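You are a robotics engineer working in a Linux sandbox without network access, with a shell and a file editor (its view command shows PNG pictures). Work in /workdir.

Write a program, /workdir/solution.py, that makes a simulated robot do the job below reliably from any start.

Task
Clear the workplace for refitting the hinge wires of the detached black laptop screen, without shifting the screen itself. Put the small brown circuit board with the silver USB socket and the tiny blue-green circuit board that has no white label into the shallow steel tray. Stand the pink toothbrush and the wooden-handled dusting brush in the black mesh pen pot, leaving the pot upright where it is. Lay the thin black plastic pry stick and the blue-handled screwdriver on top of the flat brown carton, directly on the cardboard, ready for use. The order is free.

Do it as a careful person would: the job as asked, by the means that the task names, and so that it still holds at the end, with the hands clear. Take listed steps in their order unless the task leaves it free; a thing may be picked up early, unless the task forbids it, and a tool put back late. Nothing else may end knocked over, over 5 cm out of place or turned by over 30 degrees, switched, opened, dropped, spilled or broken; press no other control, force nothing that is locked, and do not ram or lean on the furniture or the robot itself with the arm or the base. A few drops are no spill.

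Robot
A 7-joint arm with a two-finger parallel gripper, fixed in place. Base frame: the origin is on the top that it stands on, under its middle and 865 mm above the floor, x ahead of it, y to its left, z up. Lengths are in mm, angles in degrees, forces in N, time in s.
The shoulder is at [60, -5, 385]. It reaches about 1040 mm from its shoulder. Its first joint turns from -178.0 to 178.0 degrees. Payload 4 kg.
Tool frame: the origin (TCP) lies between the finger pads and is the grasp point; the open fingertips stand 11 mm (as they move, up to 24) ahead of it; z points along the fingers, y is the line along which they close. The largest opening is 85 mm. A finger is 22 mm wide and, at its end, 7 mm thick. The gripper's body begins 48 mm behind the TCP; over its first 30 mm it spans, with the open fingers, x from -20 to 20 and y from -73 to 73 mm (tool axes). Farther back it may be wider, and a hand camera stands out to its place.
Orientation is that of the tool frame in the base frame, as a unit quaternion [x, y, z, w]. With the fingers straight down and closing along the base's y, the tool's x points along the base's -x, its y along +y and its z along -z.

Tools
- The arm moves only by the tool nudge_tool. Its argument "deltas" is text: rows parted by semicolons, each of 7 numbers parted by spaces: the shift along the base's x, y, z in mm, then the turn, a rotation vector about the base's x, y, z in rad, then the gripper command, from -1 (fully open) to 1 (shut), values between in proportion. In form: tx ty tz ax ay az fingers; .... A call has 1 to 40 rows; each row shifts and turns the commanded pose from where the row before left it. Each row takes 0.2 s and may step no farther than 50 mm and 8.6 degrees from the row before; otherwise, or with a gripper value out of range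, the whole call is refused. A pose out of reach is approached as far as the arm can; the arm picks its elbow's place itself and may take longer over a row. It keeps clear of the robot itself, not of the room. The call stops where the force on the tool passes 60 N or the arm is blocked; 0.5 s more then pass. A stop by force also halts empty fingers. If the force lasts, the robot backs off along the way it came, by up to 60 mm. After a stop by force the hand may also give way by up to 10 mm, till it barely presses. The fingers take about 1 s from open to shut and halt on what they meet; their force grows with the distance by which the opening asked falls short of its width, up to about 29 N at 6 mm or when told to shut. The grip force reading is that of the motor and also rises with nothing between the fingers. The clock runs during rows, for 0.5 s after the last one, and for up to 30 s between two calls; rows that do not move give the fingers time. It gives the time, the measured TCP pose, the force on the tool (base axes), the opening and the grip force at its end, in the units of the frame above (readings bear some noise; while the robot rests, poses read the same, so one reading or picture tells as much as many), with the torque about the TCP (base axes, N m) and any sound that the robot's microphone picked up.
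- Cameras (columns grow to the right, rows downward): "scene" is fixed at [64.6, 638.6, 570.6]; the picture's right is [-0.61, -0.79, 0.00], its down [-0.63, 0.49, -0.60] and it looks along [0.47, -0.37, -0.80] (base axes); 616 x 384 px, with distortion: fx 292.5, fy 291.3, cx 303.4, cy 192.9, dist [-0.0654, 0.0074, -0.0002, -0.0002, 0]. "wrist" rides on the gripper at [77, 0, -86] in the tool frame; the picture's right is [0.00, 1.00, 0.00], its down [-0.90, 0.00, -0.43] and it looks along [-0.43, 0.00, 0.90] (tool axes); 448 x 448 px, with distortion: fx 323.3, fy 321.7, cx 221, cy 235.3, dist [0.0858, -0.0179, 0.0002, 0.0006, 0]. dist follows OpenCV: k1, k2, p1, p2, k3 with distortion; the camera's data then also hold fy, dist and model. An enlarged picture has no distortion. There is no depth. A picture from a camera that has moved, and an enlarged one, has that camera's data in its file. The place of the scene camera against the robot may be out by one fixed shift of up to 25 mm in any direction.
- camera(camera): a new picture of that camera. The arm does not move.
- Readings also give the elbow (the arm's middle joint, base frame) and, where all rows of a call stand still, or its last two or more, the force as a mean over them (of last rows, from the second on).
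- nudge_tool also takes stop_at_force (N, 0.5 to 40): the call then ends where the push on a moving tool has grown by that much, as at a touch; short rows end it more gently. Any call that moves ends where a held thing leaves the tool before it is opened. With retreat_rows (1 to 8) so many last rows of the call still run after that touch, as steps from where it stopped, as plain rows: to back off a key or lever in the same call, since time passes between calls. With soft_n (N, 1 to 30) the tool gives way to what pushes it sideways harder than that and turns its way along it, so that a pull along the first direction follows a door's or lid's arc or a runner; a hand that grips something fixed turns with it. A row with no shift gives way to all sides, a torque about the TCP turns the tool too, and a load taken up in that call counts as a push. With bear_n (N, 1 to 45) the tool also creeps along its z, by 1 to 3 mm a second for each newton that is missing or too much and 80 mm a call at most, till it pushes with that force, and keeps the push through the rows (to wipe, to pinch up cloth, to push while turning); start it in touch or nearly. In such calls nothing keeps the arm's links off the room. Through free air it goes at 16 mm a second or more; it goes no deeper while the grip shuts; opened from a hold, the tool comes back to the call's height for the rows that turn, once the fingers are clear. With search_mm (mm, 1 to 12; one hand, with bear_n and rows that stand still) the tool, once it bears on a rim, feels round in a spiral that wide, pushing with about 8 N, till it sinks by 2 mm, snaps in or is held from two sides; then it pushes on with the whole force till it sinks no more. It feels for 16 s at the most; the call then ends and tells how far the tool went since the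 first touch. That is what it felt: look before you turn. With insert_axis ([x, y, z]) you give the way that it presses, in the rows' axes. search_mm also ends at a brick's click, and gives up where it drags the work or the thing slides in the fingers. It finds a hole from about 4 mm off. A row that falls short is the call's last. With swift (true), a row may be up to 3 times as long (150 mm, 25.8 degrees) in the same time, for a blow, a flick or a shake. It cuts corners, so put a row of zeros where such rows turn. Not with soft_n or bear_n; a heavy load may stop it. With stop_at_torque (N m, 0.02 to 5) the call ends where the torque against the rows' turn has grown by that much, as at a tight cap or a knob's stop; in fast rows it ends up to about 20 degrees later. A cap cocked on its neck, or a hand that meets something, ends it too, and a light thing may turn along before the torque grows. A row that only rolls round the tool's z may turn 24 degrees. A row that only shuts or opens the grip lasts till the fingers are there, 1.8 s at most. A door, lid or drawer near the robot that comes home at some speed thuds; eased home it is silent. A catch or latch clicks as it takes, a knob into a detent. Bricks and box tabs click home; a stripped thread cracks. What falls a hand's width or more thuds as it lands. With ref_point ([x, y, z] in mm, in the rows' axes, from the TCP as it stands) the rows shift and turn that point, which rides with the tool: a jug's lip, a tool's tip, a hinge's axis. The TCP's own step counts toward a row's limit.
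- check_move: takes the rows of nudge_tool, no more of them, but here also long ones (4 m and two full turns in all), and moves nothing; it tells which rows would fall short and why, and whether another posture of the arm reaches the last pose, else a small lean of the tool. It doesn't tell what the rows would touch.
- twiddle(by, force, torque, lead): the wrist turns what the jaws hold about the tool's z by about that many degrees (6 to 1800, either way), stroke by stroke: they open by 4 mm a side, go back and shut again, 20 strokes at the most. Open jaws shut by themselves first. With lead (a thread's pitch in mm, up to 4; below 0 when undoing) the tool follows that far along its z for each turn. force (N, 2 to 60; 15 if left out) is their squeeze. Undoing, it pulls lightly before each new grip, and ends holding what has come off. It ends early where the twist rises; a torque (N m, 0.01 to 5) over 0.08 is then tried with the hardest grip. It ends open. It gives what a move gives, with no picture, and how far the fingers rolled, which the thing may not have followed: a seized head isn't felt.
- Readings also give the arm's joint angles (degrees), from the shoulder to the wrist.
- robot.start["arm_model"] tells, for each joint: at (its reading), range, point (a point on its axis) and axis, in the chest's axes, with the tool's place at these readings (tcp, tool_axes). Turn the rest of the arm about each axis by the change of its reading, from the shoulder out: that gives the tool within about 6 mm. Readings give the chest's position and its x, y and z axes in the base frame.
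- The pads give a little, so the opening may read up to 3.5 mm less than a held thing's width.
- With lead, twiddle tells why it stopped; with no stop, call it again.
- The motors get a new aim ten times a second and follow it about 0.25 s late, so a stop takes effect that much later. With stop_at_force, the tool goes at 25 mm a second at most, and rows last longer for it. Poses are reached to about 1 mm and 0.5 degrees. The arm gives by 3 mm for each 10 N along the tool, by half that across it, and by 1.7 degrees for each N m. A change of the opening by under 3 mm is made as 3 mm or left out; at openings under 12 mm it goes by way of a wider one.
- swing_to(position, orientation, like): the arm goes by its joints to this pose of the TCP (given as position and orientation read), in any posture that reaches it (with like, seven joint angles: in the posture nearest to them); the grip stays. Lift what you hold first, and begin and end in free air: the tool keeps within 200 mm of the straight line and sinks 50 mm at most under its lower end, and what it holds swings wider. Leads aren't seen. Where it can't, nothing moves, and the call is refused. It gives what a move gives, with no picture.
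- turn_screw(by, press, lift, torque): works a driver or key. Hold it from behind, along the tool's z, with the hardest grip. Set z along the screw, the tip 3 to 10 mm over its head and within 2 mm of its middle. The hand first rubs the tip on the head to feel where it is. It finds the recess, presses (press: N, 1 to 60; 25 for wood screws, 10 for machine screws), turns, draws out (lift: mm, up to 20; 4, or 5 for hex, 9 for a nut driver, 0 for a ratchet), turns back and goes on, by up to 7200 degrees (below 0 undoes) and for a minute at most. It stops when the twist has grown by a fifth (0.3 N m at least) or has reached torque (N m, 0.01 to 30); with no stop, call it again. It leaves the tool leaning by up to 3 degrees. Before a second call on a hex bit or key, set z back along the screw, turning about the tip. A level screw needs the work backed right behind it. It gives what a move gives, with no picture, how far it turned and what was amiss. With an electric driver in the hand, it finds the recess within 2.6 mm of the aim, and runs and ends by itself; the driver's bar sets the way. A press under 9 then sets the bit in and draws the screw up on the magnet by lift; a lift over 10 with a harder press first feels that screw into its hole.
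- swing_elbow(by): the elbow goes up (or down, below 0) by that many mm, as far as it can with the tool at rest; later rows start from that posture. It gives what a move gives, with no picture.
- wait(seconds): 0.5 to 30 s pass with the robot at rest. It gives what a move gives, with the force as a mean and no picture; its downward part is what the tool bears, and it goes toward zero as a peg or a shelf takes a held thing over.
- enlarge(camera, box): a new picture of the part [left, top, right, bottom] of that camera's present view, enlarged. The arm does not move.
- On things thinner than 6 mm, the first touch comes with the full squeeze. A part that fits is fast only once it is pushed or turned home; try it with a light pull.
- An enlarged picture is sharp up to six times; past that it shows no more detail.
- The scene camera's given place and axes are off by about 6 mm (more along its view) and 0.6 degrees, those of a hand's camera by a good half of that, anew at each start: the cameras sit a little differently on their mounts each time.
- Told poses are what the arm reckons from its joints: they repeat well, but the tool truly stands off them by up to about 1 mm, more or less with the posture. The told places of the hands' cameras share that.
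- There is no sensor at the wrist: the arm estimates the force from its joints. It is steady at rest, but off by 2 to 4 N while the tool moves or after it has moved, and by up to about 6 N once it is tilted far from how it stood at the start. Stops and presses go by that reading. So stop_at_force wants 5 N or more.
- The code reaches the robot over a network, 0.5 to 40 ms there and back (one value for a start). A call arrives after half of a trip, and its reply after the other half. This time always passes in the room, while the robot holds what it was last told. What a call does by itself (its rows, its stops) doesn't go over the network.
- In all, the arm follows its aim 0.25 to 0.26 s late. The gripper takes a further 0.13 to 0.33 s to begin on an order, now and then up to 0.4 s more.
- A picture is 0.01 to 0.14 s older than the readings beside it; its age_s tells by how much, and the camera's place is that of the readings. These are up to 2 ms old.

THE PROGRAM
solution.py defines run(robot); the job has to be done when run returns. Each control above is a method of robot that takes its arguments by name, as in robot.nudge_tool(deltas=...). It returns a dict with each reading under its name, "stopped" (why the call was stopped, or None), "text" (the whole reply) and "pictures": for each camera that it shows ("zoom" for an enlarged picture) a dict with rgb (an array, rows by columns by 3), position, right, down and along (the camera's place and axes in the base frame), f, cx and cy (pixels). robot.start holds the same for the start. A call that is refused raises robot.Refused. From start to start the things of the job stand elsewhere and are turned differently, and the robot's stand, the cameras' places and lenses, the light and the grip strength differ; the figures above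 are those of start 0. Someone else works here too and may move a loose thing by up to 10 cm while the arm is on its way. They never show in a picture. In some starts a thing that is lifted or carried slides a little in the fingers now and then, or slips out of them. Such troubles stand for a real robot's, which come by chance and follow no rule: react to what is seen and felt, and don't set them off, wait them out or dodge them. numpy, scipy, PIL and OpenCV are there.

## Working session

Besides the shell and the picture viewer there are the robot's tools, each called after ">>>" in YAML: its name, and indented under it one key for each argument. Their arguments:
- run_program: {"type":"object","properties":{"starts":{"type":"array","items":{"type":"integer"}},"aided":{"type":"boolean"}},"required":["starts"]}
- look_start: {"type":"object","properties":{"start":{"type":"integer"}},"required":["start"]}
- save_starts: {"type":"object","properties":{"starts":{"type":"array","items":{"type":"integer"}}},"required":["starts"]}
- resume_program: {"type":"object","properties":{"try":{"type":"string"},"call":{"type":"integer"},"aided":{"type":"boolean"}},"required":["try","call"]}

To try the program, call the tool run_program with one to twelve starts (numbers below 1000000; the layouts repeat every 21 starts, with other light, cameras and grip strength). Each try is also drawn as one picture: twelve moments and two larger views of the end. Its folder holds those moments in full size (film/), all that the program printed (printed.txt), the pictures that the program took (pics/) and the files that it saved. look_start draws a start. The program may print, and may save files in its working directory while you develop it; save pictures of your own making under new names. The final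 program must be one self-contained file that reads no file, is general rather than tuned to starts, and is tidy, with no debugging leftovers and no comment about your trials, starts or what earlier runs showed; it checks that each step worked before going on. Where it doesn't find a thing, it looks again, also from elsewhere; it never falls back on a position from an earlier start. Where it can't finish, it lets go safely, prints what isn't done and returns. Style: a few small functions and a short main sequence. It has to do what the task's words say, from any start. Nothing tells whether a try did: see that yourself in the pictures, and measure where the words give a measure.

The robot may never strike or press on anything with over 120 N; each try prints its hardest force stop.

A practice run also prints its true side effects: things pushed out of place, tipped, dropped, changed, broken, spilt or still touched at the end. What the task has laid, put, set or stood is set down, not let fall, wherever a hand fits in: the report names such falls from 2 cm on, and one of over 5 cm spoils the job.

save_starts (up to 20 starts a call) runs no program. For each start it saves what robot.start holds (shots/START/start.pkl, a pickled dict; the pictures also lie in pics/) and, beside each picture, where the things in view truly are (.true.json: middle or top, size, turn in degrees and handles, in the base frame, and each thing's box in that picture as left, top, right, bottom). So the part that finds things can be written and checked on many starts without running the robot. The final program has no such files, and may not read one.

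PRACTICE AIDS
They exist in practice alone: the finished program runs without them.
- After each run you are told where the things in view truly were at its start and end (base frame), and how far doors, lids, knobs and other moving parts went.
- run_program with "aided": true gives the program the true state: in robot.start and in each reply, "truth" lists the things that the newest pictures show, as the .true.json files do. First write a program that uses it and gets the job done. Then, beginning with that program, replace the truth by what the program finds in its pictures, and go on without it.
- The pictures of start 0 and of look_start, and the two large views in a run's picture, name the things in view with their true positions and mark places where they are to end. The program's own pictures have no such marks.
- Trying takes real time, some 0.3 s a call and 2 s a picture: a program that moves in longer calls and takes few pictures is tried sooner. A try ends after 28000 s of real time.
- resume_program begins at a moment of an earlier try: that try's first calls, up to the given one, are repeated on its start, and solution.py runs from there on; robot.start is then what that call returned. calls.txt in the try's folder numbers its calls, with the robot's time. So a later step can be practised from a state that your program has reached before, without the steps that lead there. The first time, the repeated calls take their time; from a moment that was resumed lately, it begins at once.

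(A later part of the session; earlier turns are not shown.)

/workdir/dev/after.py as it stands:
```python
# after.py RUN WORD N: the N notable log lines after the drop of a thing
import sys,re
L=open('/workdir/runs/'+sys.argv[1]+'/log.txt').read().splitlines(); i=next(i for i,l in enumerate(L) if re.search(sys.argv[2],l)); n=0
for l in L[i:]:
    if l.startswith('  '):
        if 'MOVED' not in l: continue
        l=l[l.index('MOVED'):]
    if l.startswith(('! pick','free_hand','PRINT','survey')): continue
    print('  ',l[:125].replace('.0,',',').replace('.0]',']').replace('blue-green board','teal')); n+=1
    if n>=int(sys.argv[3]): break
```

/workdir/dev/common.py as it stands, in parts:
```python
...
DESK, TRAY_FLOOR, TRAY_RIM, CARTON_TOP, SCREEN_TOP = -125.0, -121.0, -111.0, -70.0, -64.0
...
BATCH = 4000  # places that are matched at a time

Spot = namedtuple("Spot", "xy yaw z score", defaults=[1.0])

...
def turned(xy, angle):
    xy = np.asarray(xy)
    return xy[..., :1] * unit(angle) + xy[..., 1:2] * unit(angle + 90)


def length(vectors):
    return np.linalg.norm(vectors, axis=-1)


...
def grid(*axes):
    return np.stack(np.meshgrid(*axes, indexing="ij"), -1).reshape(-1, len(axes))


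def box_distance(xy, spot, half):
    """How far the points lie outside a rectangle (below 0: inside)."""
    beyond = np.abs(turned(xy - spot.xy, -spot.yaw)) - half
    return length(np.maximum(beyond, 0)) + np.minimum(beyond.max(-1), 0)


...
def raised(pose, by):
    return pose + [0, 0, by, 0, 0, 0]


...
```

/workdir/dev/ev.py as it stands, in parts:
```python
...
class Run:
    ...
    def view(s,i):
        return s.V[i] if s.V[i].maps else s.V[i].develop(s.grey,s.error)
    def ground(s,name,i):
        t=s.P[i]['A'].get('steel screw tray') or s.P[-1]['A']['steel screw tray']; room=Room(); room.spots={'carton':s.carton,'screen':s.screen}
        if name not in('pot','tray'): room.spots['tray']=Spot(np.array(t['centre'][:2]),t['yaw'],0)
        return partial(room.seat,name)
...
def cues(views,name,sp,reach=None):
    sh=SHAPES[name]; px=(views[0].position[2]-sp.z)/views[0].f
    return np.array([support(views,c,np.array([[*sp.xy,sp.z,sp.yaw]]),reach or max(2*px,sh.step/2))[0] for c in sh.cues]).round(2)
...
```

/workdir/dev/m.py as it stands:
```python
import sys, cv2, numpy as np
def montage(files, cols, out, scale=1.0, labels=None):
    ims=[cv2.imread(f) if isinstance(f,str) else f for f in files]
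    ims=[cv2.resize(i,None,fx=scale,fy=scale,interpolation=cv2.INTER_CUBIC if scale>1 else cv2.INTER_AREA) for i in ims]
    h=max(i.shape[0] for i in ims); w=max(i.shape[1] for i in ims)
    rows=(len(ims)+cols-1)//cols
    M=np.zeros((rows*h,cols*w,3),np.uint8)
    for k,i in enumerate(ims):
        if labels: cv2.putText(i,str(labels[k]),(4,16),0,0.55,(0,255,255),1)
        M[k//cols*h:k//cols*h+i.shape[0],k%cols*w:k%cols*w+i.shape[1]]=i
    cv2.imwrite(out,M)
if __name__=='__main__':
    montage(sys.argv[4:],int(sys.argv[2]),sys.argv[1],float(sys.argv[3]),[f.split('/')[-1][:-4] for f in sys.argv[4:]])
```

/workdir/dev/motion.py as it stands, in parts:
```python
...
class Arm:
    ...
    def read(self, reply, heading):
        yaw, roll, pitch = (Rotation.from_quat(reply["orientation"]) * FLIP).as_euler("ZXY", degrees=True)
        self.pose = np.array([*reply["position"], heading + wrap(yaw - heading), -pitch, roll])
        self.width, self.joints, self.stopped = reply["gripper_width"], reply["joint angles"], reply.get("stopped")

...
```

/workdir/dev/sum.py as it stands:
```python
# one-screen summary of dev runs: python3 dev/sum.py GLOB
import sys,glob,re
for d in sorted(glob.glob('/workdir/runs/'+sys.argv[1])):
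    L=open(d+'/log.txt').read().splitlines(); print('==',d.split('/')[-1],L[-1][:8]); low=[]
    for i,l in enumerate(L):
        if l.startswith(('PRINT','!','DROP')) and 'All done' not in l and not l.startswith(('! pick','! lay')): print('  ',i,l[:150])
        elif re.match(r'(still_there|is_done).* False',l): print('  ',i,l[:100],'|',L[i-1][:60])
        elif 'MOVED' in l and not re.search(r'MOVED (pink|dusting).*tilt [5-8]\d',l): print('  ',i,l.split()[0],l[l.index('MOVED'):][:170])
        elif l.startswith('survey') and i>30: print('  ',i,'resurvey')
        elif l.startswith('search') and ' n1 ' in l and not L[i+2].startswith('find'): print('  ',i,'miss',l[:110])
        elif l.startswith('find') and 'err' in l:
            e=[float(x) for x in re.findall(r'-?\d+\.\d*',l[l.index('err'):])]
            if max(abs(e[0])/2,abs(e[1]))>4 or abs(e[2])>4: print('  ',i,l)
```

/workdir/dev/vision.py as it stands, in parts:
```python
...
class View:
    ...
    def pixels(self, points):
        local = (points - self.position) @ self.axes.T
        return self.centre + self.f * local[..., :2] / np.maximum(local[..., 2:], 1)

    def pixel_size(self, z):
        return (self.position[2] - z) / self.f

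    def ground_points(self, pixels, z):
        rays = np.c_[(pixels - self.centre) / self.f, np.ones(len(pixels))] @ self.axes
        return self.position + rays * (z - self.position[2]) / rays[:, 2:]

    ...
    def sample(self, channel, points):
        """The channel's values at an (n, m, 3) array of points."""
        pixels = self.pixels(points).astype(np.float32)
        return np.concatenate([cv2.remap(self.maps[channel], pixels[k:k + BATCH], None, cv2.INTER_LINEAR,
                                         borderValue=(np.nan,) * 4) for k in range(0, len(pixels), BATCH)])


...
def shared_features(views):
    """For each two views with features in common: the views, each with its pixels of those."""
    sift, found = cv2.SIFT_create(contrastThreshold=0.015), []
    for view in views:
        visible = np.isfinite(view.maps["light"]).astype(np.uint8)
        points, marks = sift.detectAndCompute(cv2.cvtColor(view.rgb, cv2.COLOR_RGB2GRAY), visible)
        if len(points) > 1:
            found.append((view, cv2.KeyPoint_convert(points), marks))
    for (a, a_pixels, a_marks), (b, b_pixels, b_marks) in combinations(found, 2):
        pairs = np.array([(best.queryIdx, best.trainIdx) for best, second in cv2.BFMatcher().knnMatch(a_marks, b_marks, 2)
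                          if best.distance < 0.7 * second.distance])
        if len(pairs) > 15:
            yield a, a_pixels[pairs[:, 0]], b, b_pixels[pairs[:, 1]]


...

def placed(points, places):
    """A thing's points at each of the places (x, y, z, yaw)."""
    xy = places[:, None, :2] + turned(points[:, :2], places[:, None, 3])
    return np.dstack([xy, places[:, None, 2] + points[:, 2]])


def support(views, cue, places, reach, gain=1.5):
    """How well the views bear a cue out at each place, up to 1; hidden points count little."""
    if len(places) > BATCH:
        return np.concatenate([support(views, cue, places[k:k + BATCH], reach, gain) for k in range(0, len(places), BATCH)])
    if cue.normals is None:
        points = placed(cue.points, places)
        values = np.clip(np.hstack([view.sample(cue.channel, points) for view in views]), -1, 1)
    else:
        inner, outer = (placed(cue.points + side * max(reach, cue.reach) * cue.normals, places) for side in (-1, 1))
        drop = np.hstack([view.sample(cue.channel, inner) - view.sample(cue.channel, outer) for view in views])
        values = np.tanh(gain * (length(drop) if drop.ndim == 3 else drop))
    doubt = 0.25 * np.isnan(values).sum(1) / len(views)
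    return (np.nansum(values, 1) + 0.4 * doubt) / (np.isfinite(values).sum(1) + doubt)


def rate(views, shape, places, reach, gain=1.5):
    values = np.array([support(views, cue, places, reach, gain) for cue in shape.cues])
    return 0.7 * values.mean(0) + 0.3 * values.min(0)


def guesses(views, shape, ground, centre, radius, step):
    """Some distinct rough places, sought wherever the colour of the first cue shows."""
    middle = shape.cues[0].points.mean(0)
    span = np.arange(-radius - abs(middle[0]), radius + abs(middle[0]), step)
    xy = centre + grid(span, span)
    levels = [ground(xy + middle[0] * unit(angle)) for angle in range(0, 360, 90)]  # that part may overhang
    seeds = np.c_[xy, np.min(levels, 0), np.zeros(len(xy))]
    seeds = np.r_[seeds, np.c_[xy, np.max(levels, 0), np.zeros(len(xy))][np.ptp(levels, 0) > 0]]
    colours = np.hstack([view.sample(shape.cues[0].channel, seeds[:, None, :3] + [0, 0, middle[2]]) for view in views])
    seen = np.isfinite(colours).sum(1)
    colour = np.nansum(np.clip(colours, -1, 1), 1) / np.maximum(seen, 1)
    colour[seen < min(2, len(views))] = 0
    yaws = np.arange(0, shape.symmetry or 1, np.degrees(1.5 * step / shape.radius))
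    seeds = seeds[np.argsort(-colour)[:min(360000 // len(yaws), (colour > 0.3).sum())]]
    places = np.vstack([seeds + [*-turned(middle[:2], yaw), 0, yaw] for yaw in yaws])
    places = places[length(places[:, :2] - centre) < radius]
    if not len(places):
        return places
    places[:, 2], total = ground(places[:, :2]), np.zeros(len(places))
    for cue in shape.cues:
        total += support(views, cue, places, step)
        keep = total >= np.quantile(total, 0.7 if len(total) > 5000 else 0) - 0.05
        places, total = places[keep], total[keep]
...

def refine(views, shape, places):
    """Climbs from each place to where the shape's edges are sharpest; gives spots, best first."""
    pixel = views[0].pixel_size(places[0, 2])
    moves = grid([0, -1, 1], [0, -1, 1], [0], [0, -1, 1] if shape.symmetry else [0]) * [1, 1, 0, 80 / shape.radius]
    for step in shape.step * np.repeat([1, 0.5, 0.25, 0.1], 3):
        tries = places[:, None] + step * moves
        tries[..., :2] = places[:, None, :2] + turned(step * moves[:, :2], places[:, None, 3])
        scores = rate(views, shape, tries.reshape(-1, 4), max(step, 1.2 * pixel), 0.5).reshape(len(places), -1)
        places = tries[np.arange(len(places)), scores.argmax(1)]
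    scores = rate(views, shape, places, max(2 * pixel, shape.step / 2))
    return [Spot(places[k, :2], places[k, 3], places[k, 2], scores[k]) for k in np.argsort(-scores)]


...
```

View /workdir/dev/o1.png

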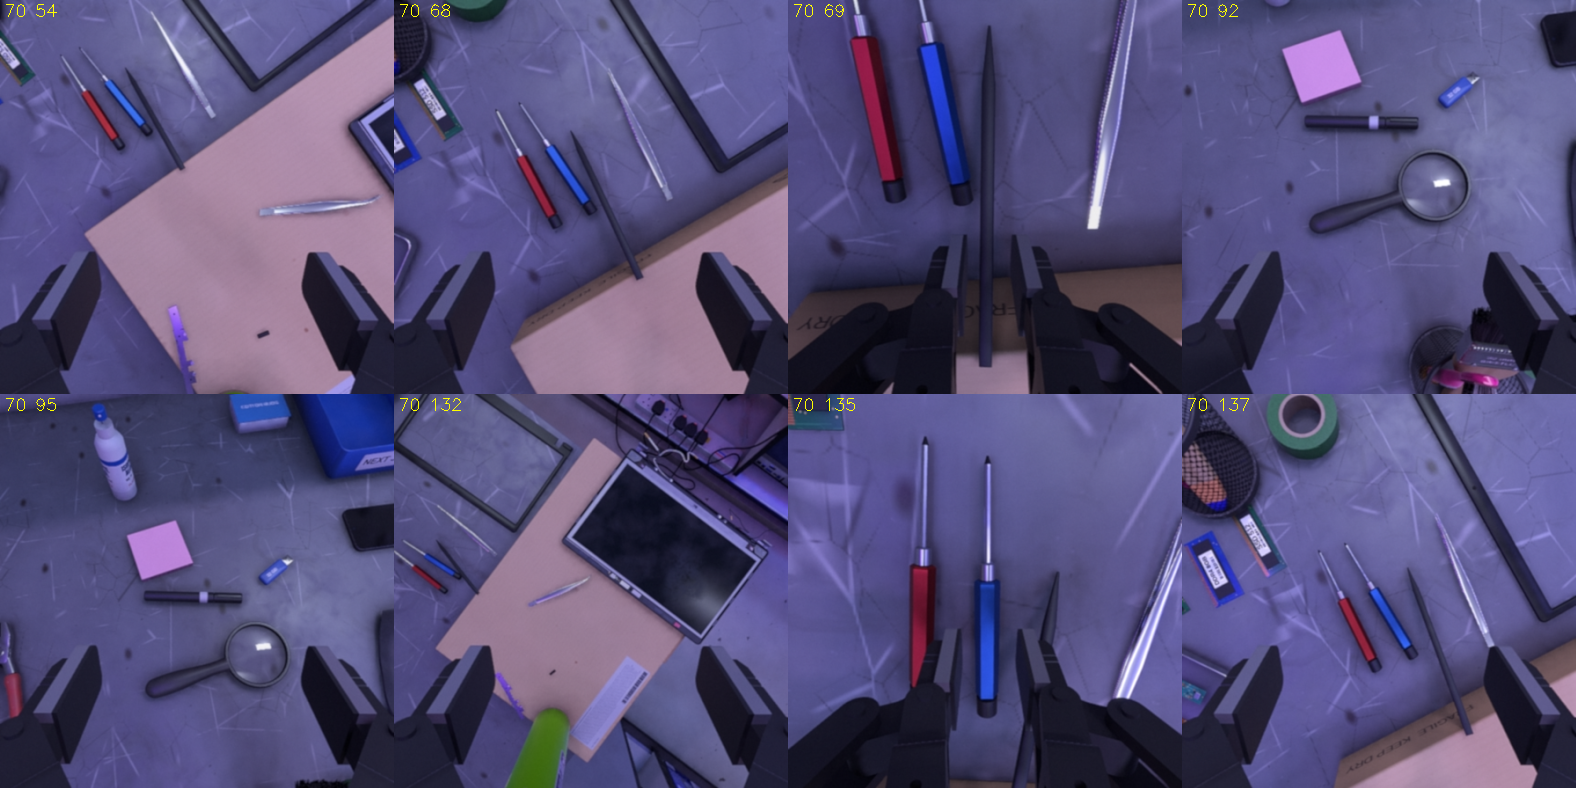

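```bash
cd /workdir && for f in runs/*/log.txt; do grep -q DROP $f && continue; n=$(grep -c "held thing left" $f); [ $n -gt 0 ] && { echo "== $f"; grep -B4 "held thing left" $f | grep -E "^ +[0-9]" | sed -E 's/q \[[^]]*\]//' | cut -c1-150; }; done 2>/dev/null | head -70; ls -d runs/*/ | wc -l; ls runs/*/log.txt | sed -E 's/.*start([0-9]+).*/\1/' | sort -un | tr '\n' ' '
```

```text
== runs/014_start22/log.txt
== runs/014_start25/log.txt
== runs/014_start27/log.txt
== runs/014_start30/log.txt
== runs/015_start22/log.txt
== runs/015_start24/log.txt
== runs/015_start25/log.txt
== runs/017_start33/log.txt
    189.3 [483, 313, -11, 82, -6, 0] w 46.3 34.5    rel [-50, 0, 22] yaw -0 tilt 1
    193.1 [312, 798, 146, 72, 35, 0] w 46.3 34.7    rel [-50, 1, 26] yaw -0 tilt 45
    195.4 [312, 798, 146, 73, 74, 0] w 46.3 35.0    rel [-50, 1, 26] yaw 1 tilt 83
    198.8 [314, 807, 75, 73, 69, 0] w 30.5 1.5  stopped in row 16: the held thing left the t  rel [-100, -3, 51] yaw 9 tilt 55
== runs/018_start35/log.txt
    264.7 [536, 236, -99, -45, 6, 0] w 6.0 27.8   
    265.9 [536, 236, -85, -45, 6, 0] w 6.0 27.8    rel [9, 1, 25] yaw -1 tilt 0
    266.8 [535, 235, -60, -45, 6, 0] w 6.0 28.6    rel [9, 0, 24] yaw -0 tilt 0
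    268.5 [543, 140, -14, -19, 6, 0] w 0.0 24.1  stopped in row 6: the held thing left the to  rel [-37, -54, 106] yaw -17 tilt 0
== runs/018_start40/log.txt
    216.6 [509, 93, -46, 94, 12, 0] w 39.5 0.1  stopped in row 7: the force on the tool chan 
    217.7 [510, 93, -45, 94, 12, 0] w 28.7 4.7   
    218.9 [508, 93, -32, 95, 12, 0] w 28.7 4.6    rel [-9, 0, 22] yaw 89 tilt 0
    220.0 [510, 92, -6, 95, 13, 0] w 26.2 0.1  stopped in row 2: the held thing left the to  rel [-19, -1, 60] yaw 95 tilt 0
== runs/019_start39/log.txt
    106.7 [574, 90, -45, -16, 12, 0] w 29.2 7.1   
    107.8 [574, 91, -32, -17, 12, 0] w 29.2 6.7    rel [-10, 0, 22] yaw 89 tilt 0
    108.7 [574, 90, -6, -17, 12, 0] w 29.2 6.7    rel [-10, 0, 23] yaw 89 tilt 1
    111.1 [562, 284, -12, 41, 12, 0] w 25.8 0.1  stopped in row 9: the held thing left the to  rel [-37, -110, 102] yaw 159 tilt 167
== runs/024_start70/log.txt
    124.8 [683, 2, -45, -130, 12, 0] w 29.2 5.8   
    125.9 [682, 2, -32, -130, 12, 0] w 29.2 5.3    rel [-9, 1, 23] yaw 89 tilt 0
    126.8 [682, 2, -6, -130, 12, 0] w 29.2 5.6    rel [-10, 0, 23] yaw 89 tilt 0
    128.6 [661, 61, -6, -109, 12, 0] w 26.0 0.0  stopped in row 4: the held thing left the to  rel [13, -22, 67] yaw 96 tilt 0
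    150.1 [672, 25, -33, -103, 12, 0] w 39.7 0.0   
    152.1 [673, 24, -45, -103, 12, 0] w 39.9 0.4  stopped in row 7: the force on the tool chan 
    153.2 [672, 25, -44, -103, 12, 0] w 28.3 2.3   
    154.1 [672, 25, -34, -103, 12, 0] w 26.9 0.0  stopped in row 3: the held thing left the to  rel [-9, 0, 33] yaw 97 tilt 0
    303.1 [709, 172, -85, 46, 6, 0] w 6.1 20.9    rel [0, 0, 24] yaw -0 tilt 0
    304.1 [708, 173, -60, 46, 6, 0] w 6.1 20.5    rel [0, 0, 25] yaw -0 tilt 0
    305.2 [708, 173, -60, 46, 6, 0] w 5.7 21.3    rel [-1, 0, 25] yaw -0 tilt 0
    307.1 [576, 83, -14, 24, 6, 0] w 0.0 18.3  stopped in row 7: the held thing left the to  rel [94, -23, 91] yaw 15 tilt 22
75
3 7 22 24 25 26 27 28 29 30 31 32 33 34 35 36 37 38 39 40 41 42 43 44 45 46 47 48 49 50 51 52 53 54 55 56 57 58 59 61 63 64 66 69 70 73 75 76 77 78 
```

```bash
cd /workdir && python3 dev/sum.py '023_start*' | grep -v "miss search\|resurvey" | cut -c1-150 | head -120; cat dev/ev.py | head -60
```

```text
== 023_start56 cpu 147.
   69 DROP USB board [632, 53, -6, 32, 12, 0]
   72 PRINT USB board: the USB board slipped out
   145 DROP blue-green board [643, 129, -11, 7, 12, 0]
   148 PRINT blue-green board: the blue-green board slipped out
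   161 ! plan_grip blue-green board Trouble('no pose is within reach and clear')
   163 PRINT blue-green board: no pose is within reach and clear
   239 ! plan_grip blue-green board Trouble('no pose is within reach and clear')
   241 PRINT blue-green board: no pose is within reach and clear
   316 is_done blue-green board False | find blue-green board 0.87 err [-0.2 -0.1] 0.2
   386 ! plan_grip blue-green board Trouble('no pose is within reach and clear')
   388 PRINT blue-green board: no pose is within reach and clear
   464 is_done blue-green board False | find blue-green board 0.87 err [-0.6 -0.1] 1.5
   491 DROP dusting brush [627, 12, 34, 33, 5, 0]
   493 PRINT dusting brush: the dusting brush slipped out
   501 is_done dusting brush False | still_there pot True err [-1.1  0.7] 0.0
   513 still_there dusting brush False err [-1.1 -0.5] -0.0 | track 0.54 moved [ 2.4 -6.6] 3.6 pic173
   524 still_there dusting brush False err [-1.5 -0.5] 0.4 | track 0.54 moved [ 2.5 -6.8] 3.4 pic175
   535 still_there dusting brush False err [-1.6 -0.2] 0.4 | track 0.54 moved [ 2.6 -5.8] 3.4 pic177
   546 still_there dusting brush False err [-1.5 -0.4] 0.5 | track 0.53 moved [ 2.1 -7.5] 4.0 pic179
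   549 PRINT dusting brush: the dusting brush did not stay where it was seen
   557 is_done dusting brush False | still_there pot True err [-1.1  0.8] 0.0
   577 682.4 MOVED dusting brush [589.0, -8.0, -52.0]->[591.0, -13.0, -52.0] yaw 30.0->34.0 tilt 8
   583 696.2 MOVED pen pot [785.0, 342.0, -75.0]->[778.0, 340.0, -75.0] yaw -45.0->-45.0 tilt 2 rel [-51, 1, 10] yaw 0 tilt 59
   662 DROP pry stick [558, 198, -38, -46, 6, 0]
   665 PRINT pry stick: the pry stick slipped out
   729 DROP screwdriver [660, 84, -15, 25, 6, 0]
   732 PRINT screwdriver: the screwdriver slipped out
   754 PRINT screwdriver: something is under the fingers beside the screwdriver
   776 PRINT screwdriver: something is under the fingers beside the screwdriver
   785 is_done screwdriver False | find screwdriver 0.94 err [-1.  -1.2] 0.1
   803 PRINT screwdriver: something is under the fingers beside the screwdriver
   812 is_done screwdriver False | find screwdriver 0.94 err [-1.1 -1.1] 0.0
   818 is_done screwdriver False | find screwdriver 0.94 err [-1.2 -1.1] 0.0
   902 find blue-green board 0.76 err [-73.1 -50.6] 59.8
   903 is_done blue-green board False | find blue-green board 0.76 err [-73.1 -50.6] 59.8
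   985 ! plan_grip blue-green board Trouble('no pose is within reach and clear')
   987 PRINT blue-green board: no pose is within reach and clear
   1061 ! plan_grip blue-green board Trouble('no pose is within reach and clear')
   1063 PRINT blue-green board: no pose is within reach and clear
   1134 find blue-green board 0.71 err [-73.  -50.6] 60.4
   1139 still_there blue-green board False err [-73.  -50.6] 60.4 | track 0.37 moved [-4.  4.] 23.1 pic363
   1217 find blue-green board 0.77 err [-73.  -50.9] 60.2
   1222 still_there blue-green board False err [-73.  -50.9] 60.2 | track 0.37 moved [ 4.  -4.4] 21.9 pic396
   1298 find blue-green board 0.73 err [-73.1 -50.5] 59.6
   1303 still_there blue-green board False err [-73.1 -50.5] 59.6 | track 0.34 moved [ 4.4 -3.6] 23.8 pic429
   1377 ! plan_grip blue-green board Trouble('no pose is within reach and clear')
   1379 PRINT blue-green board: no pose is within reach and clear
   1457 is_done blue-green board False | find blue-green board 0.92 err [-1.2 -0.4] -0.4
   1528 ! plan_grip blue-green board Trouble('no pose is within reach and clear')
   1530 PRINT blue-green board: no pose is within reach and clear
   1604 find blue-green board 0.77 err [-73.1 -51. ] 60.2
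   1605 is_done blue-green board False | find blue-green board 0.77 err [-73.1 -51. ] 60.2
   1624 PRINT screwdriver: something is under the fingers beside the screwdriver
   1753 is_done blue-green board False | find blue-green board 0.88 err [-0.4 -0.1] 2.1
   1764 PRINT Not done: the blue-green board is not in its place
== 023_start57 cpu 94.4
   63 DROP USB board [728, -59, -2, -80, 12, 0]
   66 PRINT USB board: the USB board slipped out
   140 DROP blue-green board [626, 353, -15, -20, 12, 0]
   143 PRINT blue-green board: the blue-green board slipped out
   168 182.1 MOVED brown USB socket board [665.0, 344.0, -118.0]->[667.0, 348.0, -118.0] yaw -19.0->-18.0 tilt 0 MOVED steel screw tray [644.0, 347.0,
   172 PRINT blue-green board: the fingers missed the blue-green board
   197 PRINT blue-green board: something is under the fingers beside the blue-green board
   239 PRINT dusting brush: the dusting brush slipped out
   247 is_done dusting brush False | still_there pot True err [-0.9 -0.4] 0.0
   288 295.7 MOVED plastic pry stick [800.0, 210.0, -123.0]->[795.0, 221.0, -123.0] yaw 28.0->20.0 tilt 0 rel [-58, 19, 115] yaw -17 tilt 25
   289 PRINT dusting brush: the dusting brush slipped out
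   290 296.8 MOVED dusting brush [728.0, 167.0, -80.0]->[729.0, 176.0, -83.0] yaw 6.0->1.0 tilt 23
   297 is_done dusting brush False | still_there pot True err [-0.9 -0.4] 0.0
   331 find dusting brush 0.79 err [-4.9  7.4] -5.3
   350 372.6 MOVED pen pot [855.0, 413.0, -75.0]->[859.0, 413.0, -75.0] yaw -45.0->-46.0 tilt 2 rel [-36, -1, -22] yaw -4 tilt 40
   352 374.1 MOVED pen pot [859.0, 413.0, -75.0]->[870.0, 416.0, -75.0] yaw -46.0->-46.0 tilt 1 rel [-34, -1, -24] yaw -3 tilt 38
   354 375.2 MOVED dusting brush [846.0, 410.0, -8.0]->[833.0, 401.0, -21.0] yaw 25.0->25.0 tilt 1
   361 still_there pot False err [ -9.1 -13.2] 0.0 | track 0.14 moved [-14.5  -5.7] 0.0 pic85
   402 ! find pot Missing('the pot was not found')
   403 is_done dusting brush False | ! find pot Missing('the pot was not found')
   407 still_there pot False err [ -9.1 -13.2] 0.0 | track 0.11 moved [-14.5  -5.2] 0.0 pic112
   456 ! find pot Missing('the pot was not found')
   457 PRINT the pot was not found
   461 still_there pot False err [ -9.1 -13.2] 0.0 | track 0.12 moved [-14.8  -5.2] 0.0 pic139
   515 ! find pot Missing('the pot was not found')
   516 PRINT the pot was not found
   541 DROP pry stick [753, 159, -15, -9, 12, 0]
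   544 PRINT pry stick: the pry stick slipped out
   594 696.8 MOVED small cross screwdriver [582.0, 296.0, -119.0]->[521.0, 274.0, -119.0] yaw 130.0->135.0 tilt 0
   596 still_there screwdriver False err [-28.1 -58.4] -5.3 | track 0.16 moved [ 15.4 -19.6] -10.1 pic179
   597 698.4 MOVED small cross screwdriver [521.0, 274.0, -119.0]->[514.0, 271.0, -119.0] yaw 135.0->135.0 tilt 0
   620 DROP screwdriver [525, 260, -14, -45, 6, 0]
   623 PRINT screwdriver: the screwdriver slipped out
   676 still_there pot False err [ -9.1 -13.2] 0.0 | track 0.14 moved [-17.8  -6.8] 0.0 pic191
   726 ! find pot Missing('the pot was not found')
   727 is_done toothbrush False | ! find pot Missing('the pot was not found')
   730 still_there pot False err [ -9.1 -13.2] 0.0 | track 0.13 moved [-2.7 -3.8] 0.0 pic221
   777 ! find pot Missing('the pot was not found')
   778 is_done dusting brush False | ! find pot Missing('the pot was not found')
   861 still_there pot False err [ -9.1 -13.2] 0.0 | track 0.21 moved [-20.2  -6. ] 0.0 pic283
   915 ! find pot Missing('the pot was not found')
   916 PRINT the pot was not found
   920 still_there pot False err [ -9.1 -13.2] 0.0 | track 0.14 moved [-16.3  -6. ] 0.0 pic313
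   971 ! find pot Missing('the pot was not found')
   972 PRINT the pot was not found
   986 still_there pot False err [ -9.1 -13.2] 0.0 | track 0.15 moved [-20.8  -6. ] 0.0 pic343
   1032 ! find pot Missing('the pot was not found')
   1033 is_done toothbrush False | ! find pot Missing('the pot was not found')
   1036 still_there pot False err [ -9.1 -13.2] 0.0 | track 0.21 moved [-19.7  -6.1] 0.0 pic372
   1085 ! find pot Missing('the pot was not found')
   1086 is_done dusting brush False | ! find pot Missing('the pot was not found')
   1106 PRINT Not done: the dusting brush is not in its place, the toothbrush is not in its place
== 023_start58 cpu 187.
   63 DROP USB board [667, -122, 1, 15, 12, 0]
   66 PRINT USB board: the USB board slipped out
   82 105.1 MOVED brown USB socket board [673.0, -139.0, -61.0]->[670.0, -220.0, -61.0] yaw 109.0->108.0 tilt 0
   84 still_there USB board False err [ 76.7 -27. ] 0.8 | track 0.32 moved [12.4 13.3] 1.7 pic21
   152 DROP blue-green board [543, 331, -13, -26, 12, 0]
   155 PRINT blue-green board: the blue-green board slipped out
   180 191.1 MOVED brown USB socket board [560.0, 362.0, -118.0]->[557.0, 359.0, -118.0] yaw -139.0->-137.0 tilt 0
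   181 192.2 MOVED brown USB socket board [557.0, 359.0, -118.0]->[560.0, 362.0, -118.0] yaw -137.0->-137.0 tilt 0 MOVED small green circuit board [54
   184 PRINT blue-green board: the fingers missed the blue-green board
   260 still_there blue-green board False err [ 1.9 -2.3] 12.5 | track 0.89 moved [-0.5  1.4] 11.2 pic67
import sys,time,re; sys.path.insert(0,'/workdir/dev')
import data
from m import montage
exec(open('/workdir/dev/common.py').read()+open('/workdir/dev/vision.py').read()+open('/workdir/dev/motion.py').read())
TN={'carton':'flat carton','screen':'screen panel','can':'foam can cap','pot':'pen pot','tray':'steel screw tray','USB board':'brown USB socket board','blue-green board':'small green circuit board','dusting brush':'dusting brush','toothbrush':'pink toothbrush','pry stick':'plastic pry stick','screwdriver':'small cross screwdriver'}
import os; NOCAL=os.environ.get('NOCAL')
class Run:
    def __init__(s,d):
        s.name=d.split('start')[1]; s.P=P=data._load(d); T={}
        for p in P: T={**T,**p['T']}; p['A']=T
        s.V=[View(p,p['pose'],p['width']) for p in P]
        n=min(11 if int(d.split('/')[-1][:3])>19 else 7,next(i for i,p in enumerate(P) if p['tag']!='survey') if any(p['tag']!='survey' for p in P) else 7); s.n=n
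        s.grey=np.median([log_colour(p['rgb'][:280]) for p in P[:n]],axis=(0,1,2)).astype('f4'); s.error=np.zeros(6)
        c=[i for i,p in enumerate(P) if p['tag'].startswith('calib')][-2:]; tip=fingertip_pixel(s.V[c[0]],s.V[c[1]]) if c else None
        if tip is not None:
            s.error=camera_error([s.view(i) for i in [*range(n),c[0]]][-1 if NOCAL else 0:],s.V[c[1]],tip)
            for v in s.V: v.maps=None
        t=T['flat carton']; s.carton=Spot(np.array(t['centre'][:2]),t['yaw'],CARTON_TOP)
        s.screen=Spot(s.carton.xy+turned([137,-43.5],s.carton.yaw),s.carton.yaw,SCREEN_TOP)
    def view(s,i):
        return s.V[i] if s.V[i].maps else s.V[i].develop(s.grey,s.error)
    def ground(s,name,i):
        t=s.P[i]['A'].get('steel screw tray') or s.P[-1]['A']['steel screw tray']; room=Room(); room.spots={'carton':s.carton,'screen':s.screen}
        if name not in('pot','tray'): room.spots['tray']=Spot(np.array(t['centre'][:2]),t['yaw'],0)
        return partial(room.seat,name)
    def truth(s,name,i):
        if name=='screen': return s.screen._replace(xy=s.carton.xy+turned([137,-43.5],s.carton.yaw))
        t=s.P[i]['A'].get(TN[name]) or s.P[-1]['A'][TN[name]]; return Spot(np.array(t['centre'][:2]),t['yaw'],t['centre'][2],t.get('tilt',0))
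def err(name,sp,t):
    sym=SHAPES[name].symmetry; e=turned(sp.xy-t.xy,-t.yaw)
    return np.r_[e,(sp.yaw-t.yaw+sym/2)%sym-sym/2 if sym else 0]
def draw(v,name,sp,t=None,size=None):
    im=v.rgb[...,::-1].copy(); im=cv2.resize(im,None,fx=2,fy=2)
    for c in SHAPES[name].cues:
        for q in v.pixels(placed(c.points,np.array([[*sp.xy,sp.z,sp.yaw]])))[0]: cv2.circle(im,(int(q[0]*2+1),int(q[1]*2+1)),1,(0,255,0) if c.normals is not None else (0,255,255),-1)
    h=np.isnan(v.maps['light']); h=cv2.resize(h.astype('u1'),None,fx=2,fy=2); im[cv2.morphologyEx(h,cv2.MORPH_GRADIENT,np.ones((2,2)))>0]=(0,0,255)
    return im
def cues(views,name,sp,reach=None):
    sh=SHAPES[name]; px=(views[0].position[2]-sp.z)/views[0].f
    return np.array([support(views,c,np.array([[*sp.xy,sp.z,sp.yaw]]),reach or max(2*px,sh.step/2))[0] for c in sh.cues]).round(2)
def close(names,pat='01[2-9]_start*',tags='look|hover|low|check',radius=110,verbose=False):
    from collections import defaultdict
    S=defaultdict(list); bad=[]; t0=time.time(); n=0
    for d in data.runs(pat):
        R=Run(d)
        for i,p in enumerate(R.P):
            tag,_,what=p['tag'].partition(':')
            for name in names:
                if tag=='check' and name!='pot': continue
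                if what!=TN[name] or not re.fullmatch(tags,tag) or name=='carton': continue
                t=R.truth(name,i); v=R.view(i); n+=1
                if length(v.pixels(np.r_[t.xy,t.z])-v.centre)>(100 if tag=='look' else 200) or (t.score>30 and name!='pot'): continue
                L=detect([v],SHAPES[name],R.ground(name,i),t.xy,radius) if tag=='look' and not(name=='pot' and any(q['tag'].startswith('stood') for q in R.P[:i])) else [track(v,SHAPES[name],t._replace(xy=t.xy+[2,2],yaw=t.yaw+2,z=R.ground(name,i)(t.xy[None])[0]))]
                if not L: print('  NONE',R.name,i,name); continue
                e=err(name,L[0],t); rad=SHAPES[name].radius
                wrong=[s.score for s in L if np.abs(err(name,s,t)[:2]).max()>max(10,rad/4) or abs(err(name,s,t)[2])>25]
                S[name,tag].append([*e,L[0].score,max(wrong,default=0),*cues([v],name,L[0])])
                if np.abs(e[:2]).max()>6 or abs(e[2])>5 or L[0].score<.55:
                    len(bad)<8 and print('  BAD',R.name,i,name,tag,e.round(1),round(L[0].score,2),cues([v],name,L[0])); bad.append(draw(v,name,L[0]))
                v.maps=None
```

```bash
cd /workdir && mkdir -p dev/bak024 && cp dev/common.py dev/vision.py dev/motion.py dev/task.py dev/bak024/
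python3 - <<'E'
import re
p='/workdir/dev/common.py'; s=open(p).read()
s=s.replace('''Spot = namedtuple("Spot", "xy yaw z score", defaults=[1.0])''','''# Where a thing lies: its middle, its turn, the height of its underside, the match's score, how far its head is raised.
Spot = namedtuple("Spot", "xy yaw z score slope", defaults=[1.0, 0.0])''')
s=s.replace('''def box_distance(xy, spot, half):''','''def place(spot):
    return np.array([[*spot.xy, spot.z, spot.yaw, spot.slope]])


def placed(points, places):
    """A thing's points at each of the places (x, y, z, yaw, slope)."""
    axes = Rotation.from_euler("ZY", places[:, 3:] * [1, -1], degrees=True).as_matrix()
    return places[:, None, :3] + points @ axes.transpose(0, 2, 1)


def box_distance(xy, spot, half):''')
open(p,'w').write(s)
p='/workdir/dev/vision.py'; s=open(p).read()
i=s.index('def placed(points, places):'); j=s.index('def support(')
s=s[:i]+s[j:]
s=s.replace('''        return np.concatenate([support(views, cue, places[k:k + BATCH], reach, gain) for k in range(0, len(places), BATCH)])''','''        return np.hstack([support(views, cue, half, reach, gain) for half in np.array_split(places, 2)])''')
s=s.replace('''    seeds = np.c_[xy, np.min(levels, 0), np.zeros(len(xy))]
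    seeds = np.r_[seeds, np.c_[xy, np.max(levels, 0), np.zeros(len(xy))][np.ptp(levels, 0) > 0]]
    colours = np.hstack([view.sample(shape.cues[0].channel, seeds[:, None, :3] + [0, 0, middle[2]]) for view in views])''','''    seeds = np.r_[np.c_[xy, np.min(levels, 0)], np.c_[xy, np.max(levels, 0)][np.ptp(levels, 0) > 0]]
    colours = np.hstack([view.sample(shape.cues[0].channel, seeds[:, None] + [0, 0, middle[2]]) for view in views])''')
s=s.replace('''    places = np.vstack([seeds + [*-turned(middle[:2], yaw), 0, yaw] for yaw in yaws])''','''    places = np.vstack([np.pad(seeds, [(0, 0), (0, 2)]) + [*-turned(middle[:2], yaw), 0, yaw, 0] for yaw in yaws])''')
i=s.index('def refine(')
s=s[:i]+'''def refine(views, shape, places, loose=False):
    """Climbs from each place to where the shape's edges are sharpest; gives spots, best first."""
    pixel, free = views[0].pixel_size(places[0, 2]), [True, True, loose, shape.symmetry, loose and shape.radius > 30]
    moves = grid(*([0, -1, 1] if each else [0] for each in free)) * [1, 1, 1, 80 / shape.radius, 80 / shape.radius]
    for step in shape.step * np.repeat([1, 0.5, 0.25, 0.1], 3):
        tries = places[:, None] + step * moves
        tries[..., :2] = places[:, None, :2] + turned(step * moves[:, :2], places[:, None, 3])
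        scores = rate(views, shape, tries.reshape(-1, 5), max(step, 1.2 * pixel), 0.5).reshape(len(places), -1)
        places = tries[np.arange(len(places)), scores.argmax(1)]
    scores = rate(views, shape, places, max(2 * pixel, shape.step / 2))
    return [Spot(places[k, :2], places[k, 3], places[k, 2], scores[k], places[k, 4]) for k in np.argsort(-scores)]


def detect(views, shape, ground, centre, radius):
    """The likeliest spots of a shape near a point, best first. ground(xy) gives the height that it lies at."""
    places = guesses(views, shape, ground, centre, radius, max(shape.step, 2 * views[0].pixel_size(DESK)))
    return refine(views, shape, places) if len(places) else []


def track(view, shape, spot):
    """The best match close to where a thing was just seen."""
    points = placed(grid(np.linspace(-0.4, 0.4, 5) * shape.radius, [-6, 0, 6], [0]), place(spot))[0]
    return refine([view], shape, np.c_[points, np.tile([spot.yaw, spot.slope], (len(points), 1))])[0]


def triangulate(views, shape, spots):
    """The best match at any height and slope that keeps both ends on the first view's lines of sight."""
    levels, options = np.arange(DESK - 20, DESK + 130, 6), []
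    heights = grid(levels, levels) if shape.radius > 30 else np.c_[levels, levels]
    heights = heights[abs(heights[:, 0] - heights[:, 1]) < 1.7 * shape.radius]
    for spot in spots:
        ends = views[0].pixels(placed(grid([-shape.radius, shape.radius], [0], [0]), place(spot))[0])
        a, b = (views[0].ground_points(ends[k:k + 1], heights[:, k:k + 1]) for k in (0, 1))
        for way in (b - a, a - b):
            angles = np.degrees([np.arctan2(way[:, 1], way[:, 0]), np.arcsin(way[:, 2] / length(way))]).T
            options += [np.c_[(a + b) / 2 + shift * way, angles] for shift in np.linspace(-0.2, 0.2, 7)]
    places = np.vstack(options)
    return refine(views, shape, places[np.argsort(-rate(views, shape, places, 1.5 * shape.step))[:12]], loose=True)[0]


'''
s=s.replace('''        pairs = np.array([(best.queryIdx, best.trainIdx) for best, second in cv2.BFMatcher().knnMatch(a_marks, b_marks, 2)
                          if best.distance < 0.7 * second.distance])''','''        matches = cv2.BFMatcher().knnMatch(a_marks, b_marks, 2)
        pairs = np.array([(one.queryIdx, one.trainIdx) for one, two in matches if one.distance < 0.7 * two.distance])''')
open(p,'w').write(s)
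E
grep -n "CARTON_TOP\], carton.yaw\|DESK, 0\]\]" dev/task.py; grep -n "sp.z,sp.yaw\]\]" dev/*.py | cut -c1-60; python3 dev/after.py 023_start56 'DROP.blue' 8; python3 dev/after.py 023_start58 'DROP.pry' 14; python3 dev/after.py 023_start56 'DROP.screw' 16
```

```text
12:    places = grid(np.arange(-200, 201, 12), np.arange(-132, 133, 12), [CARTON_TOP], carton.yaw + np.arange(0, 180, 30))
171:                return support([self.eye.view], Cue(channel, mouth), np.array([[*pot.xy, DESK, 0]]), 0)[0] > share
dev/ev.py:35:        for q in v.pixels(placed(c.points,np.ar
dev/ev.py:40:    return np.array([support(views,c,np.array([
   DROP teal [643, 129, -11, 7, 12, 0]
   ! lay  Trouble('the teal slipped out')
   search  tray n1 pic29 0.92@[573, 319] 0.43@[594, 324]
   track 0.92 moved [-0.  -0.6] 0.0 pic29
   find tray 0.92 err [-0.7  0.4] 0.1
   search  teal n1 pic30 0.92@[593, 138] 0.92@[593, 137]
   track 0.24 moved [11.7 12.6] 36.2 pic30
   find teal 0.92 err [-0.9 -0.1] 0.8
   DROP pry stick [643, 76, -14, -21, 6, 0]
   ! lay  Trouble('the pry stick slipped out')
   search  pry stick n1 pic192 0.79@[658, 115] 0.77@[657, 118]
   track 0.18 moved [33.   2.3] -5.4 pic192
   find pry stick 0.79 err [-1.4  0.4] -0.4
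   plan_grip pry stick (0, 0, 0, 20, 0, 6, 0, 6, -16.0)
   track 0.79 moved [-0.4  0.1] -0.3 pic193
   still_there pry stick True err [-1.8  0.5] -0.7
   track 0.81 moved [-0.3 -0.2] 0.4 pic194
   still_there pry stick True err [-2.   0.3] -0.3
   feel True 8.5 above end
   MOVED plastic pry stick [659, 114, -121]->[656, 112, -121] yaw -50.0->-50.0 tilt 175
   search  pry stick n1 pic196 0.82@[655, 112] 0.75@[655, 112]
   track 0.82 moved [ 1.2 -4.1] 0.3 pic196
   DROP screwdriver [660, 84, -15, 25, 6, 0]
   ! lay  Trouble('the screwdriver slipped out')
   search  screwdriver n1 pic210 0.93@[680, 132] 0.93@[680, 132]
   track 0.16 moved [27.3 -7.6] -9.1 pic210
   find screwdriver 0.93 err [-1.1 -1.1] 0.3
   plan_grip screwdriver (-5, 0, 0, 25, 0, 10.5, 3.25, 6, 0.0)
   track 0.82 moved [ 0.7 -0.3] -0.5 pic211
   still_there screwdriver True err [-0.4 -1.4] -0.2
   track 0.80 moved [0.3 0.1] 0.0 pic212
   still_there screwdriver True err [-0.1 -1.3] -0.2
   feel True 20.2 above end
   search  screwdriver n1 pic214 0.94@[680, 132] 0.94@[680, 132]
   track 0.94 moved [-0.8  0.1] 0.5 pic214
   find screwdriver 0.94 err [-0.9 -1.2] 0.0
   plan_grip screwdriver (-32, 0, 0, 25, 0, 10.5, 3.5, -12, 0.0)
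   track 0.76 moved [ 0.3 -0.4] -0.2 pic215
```

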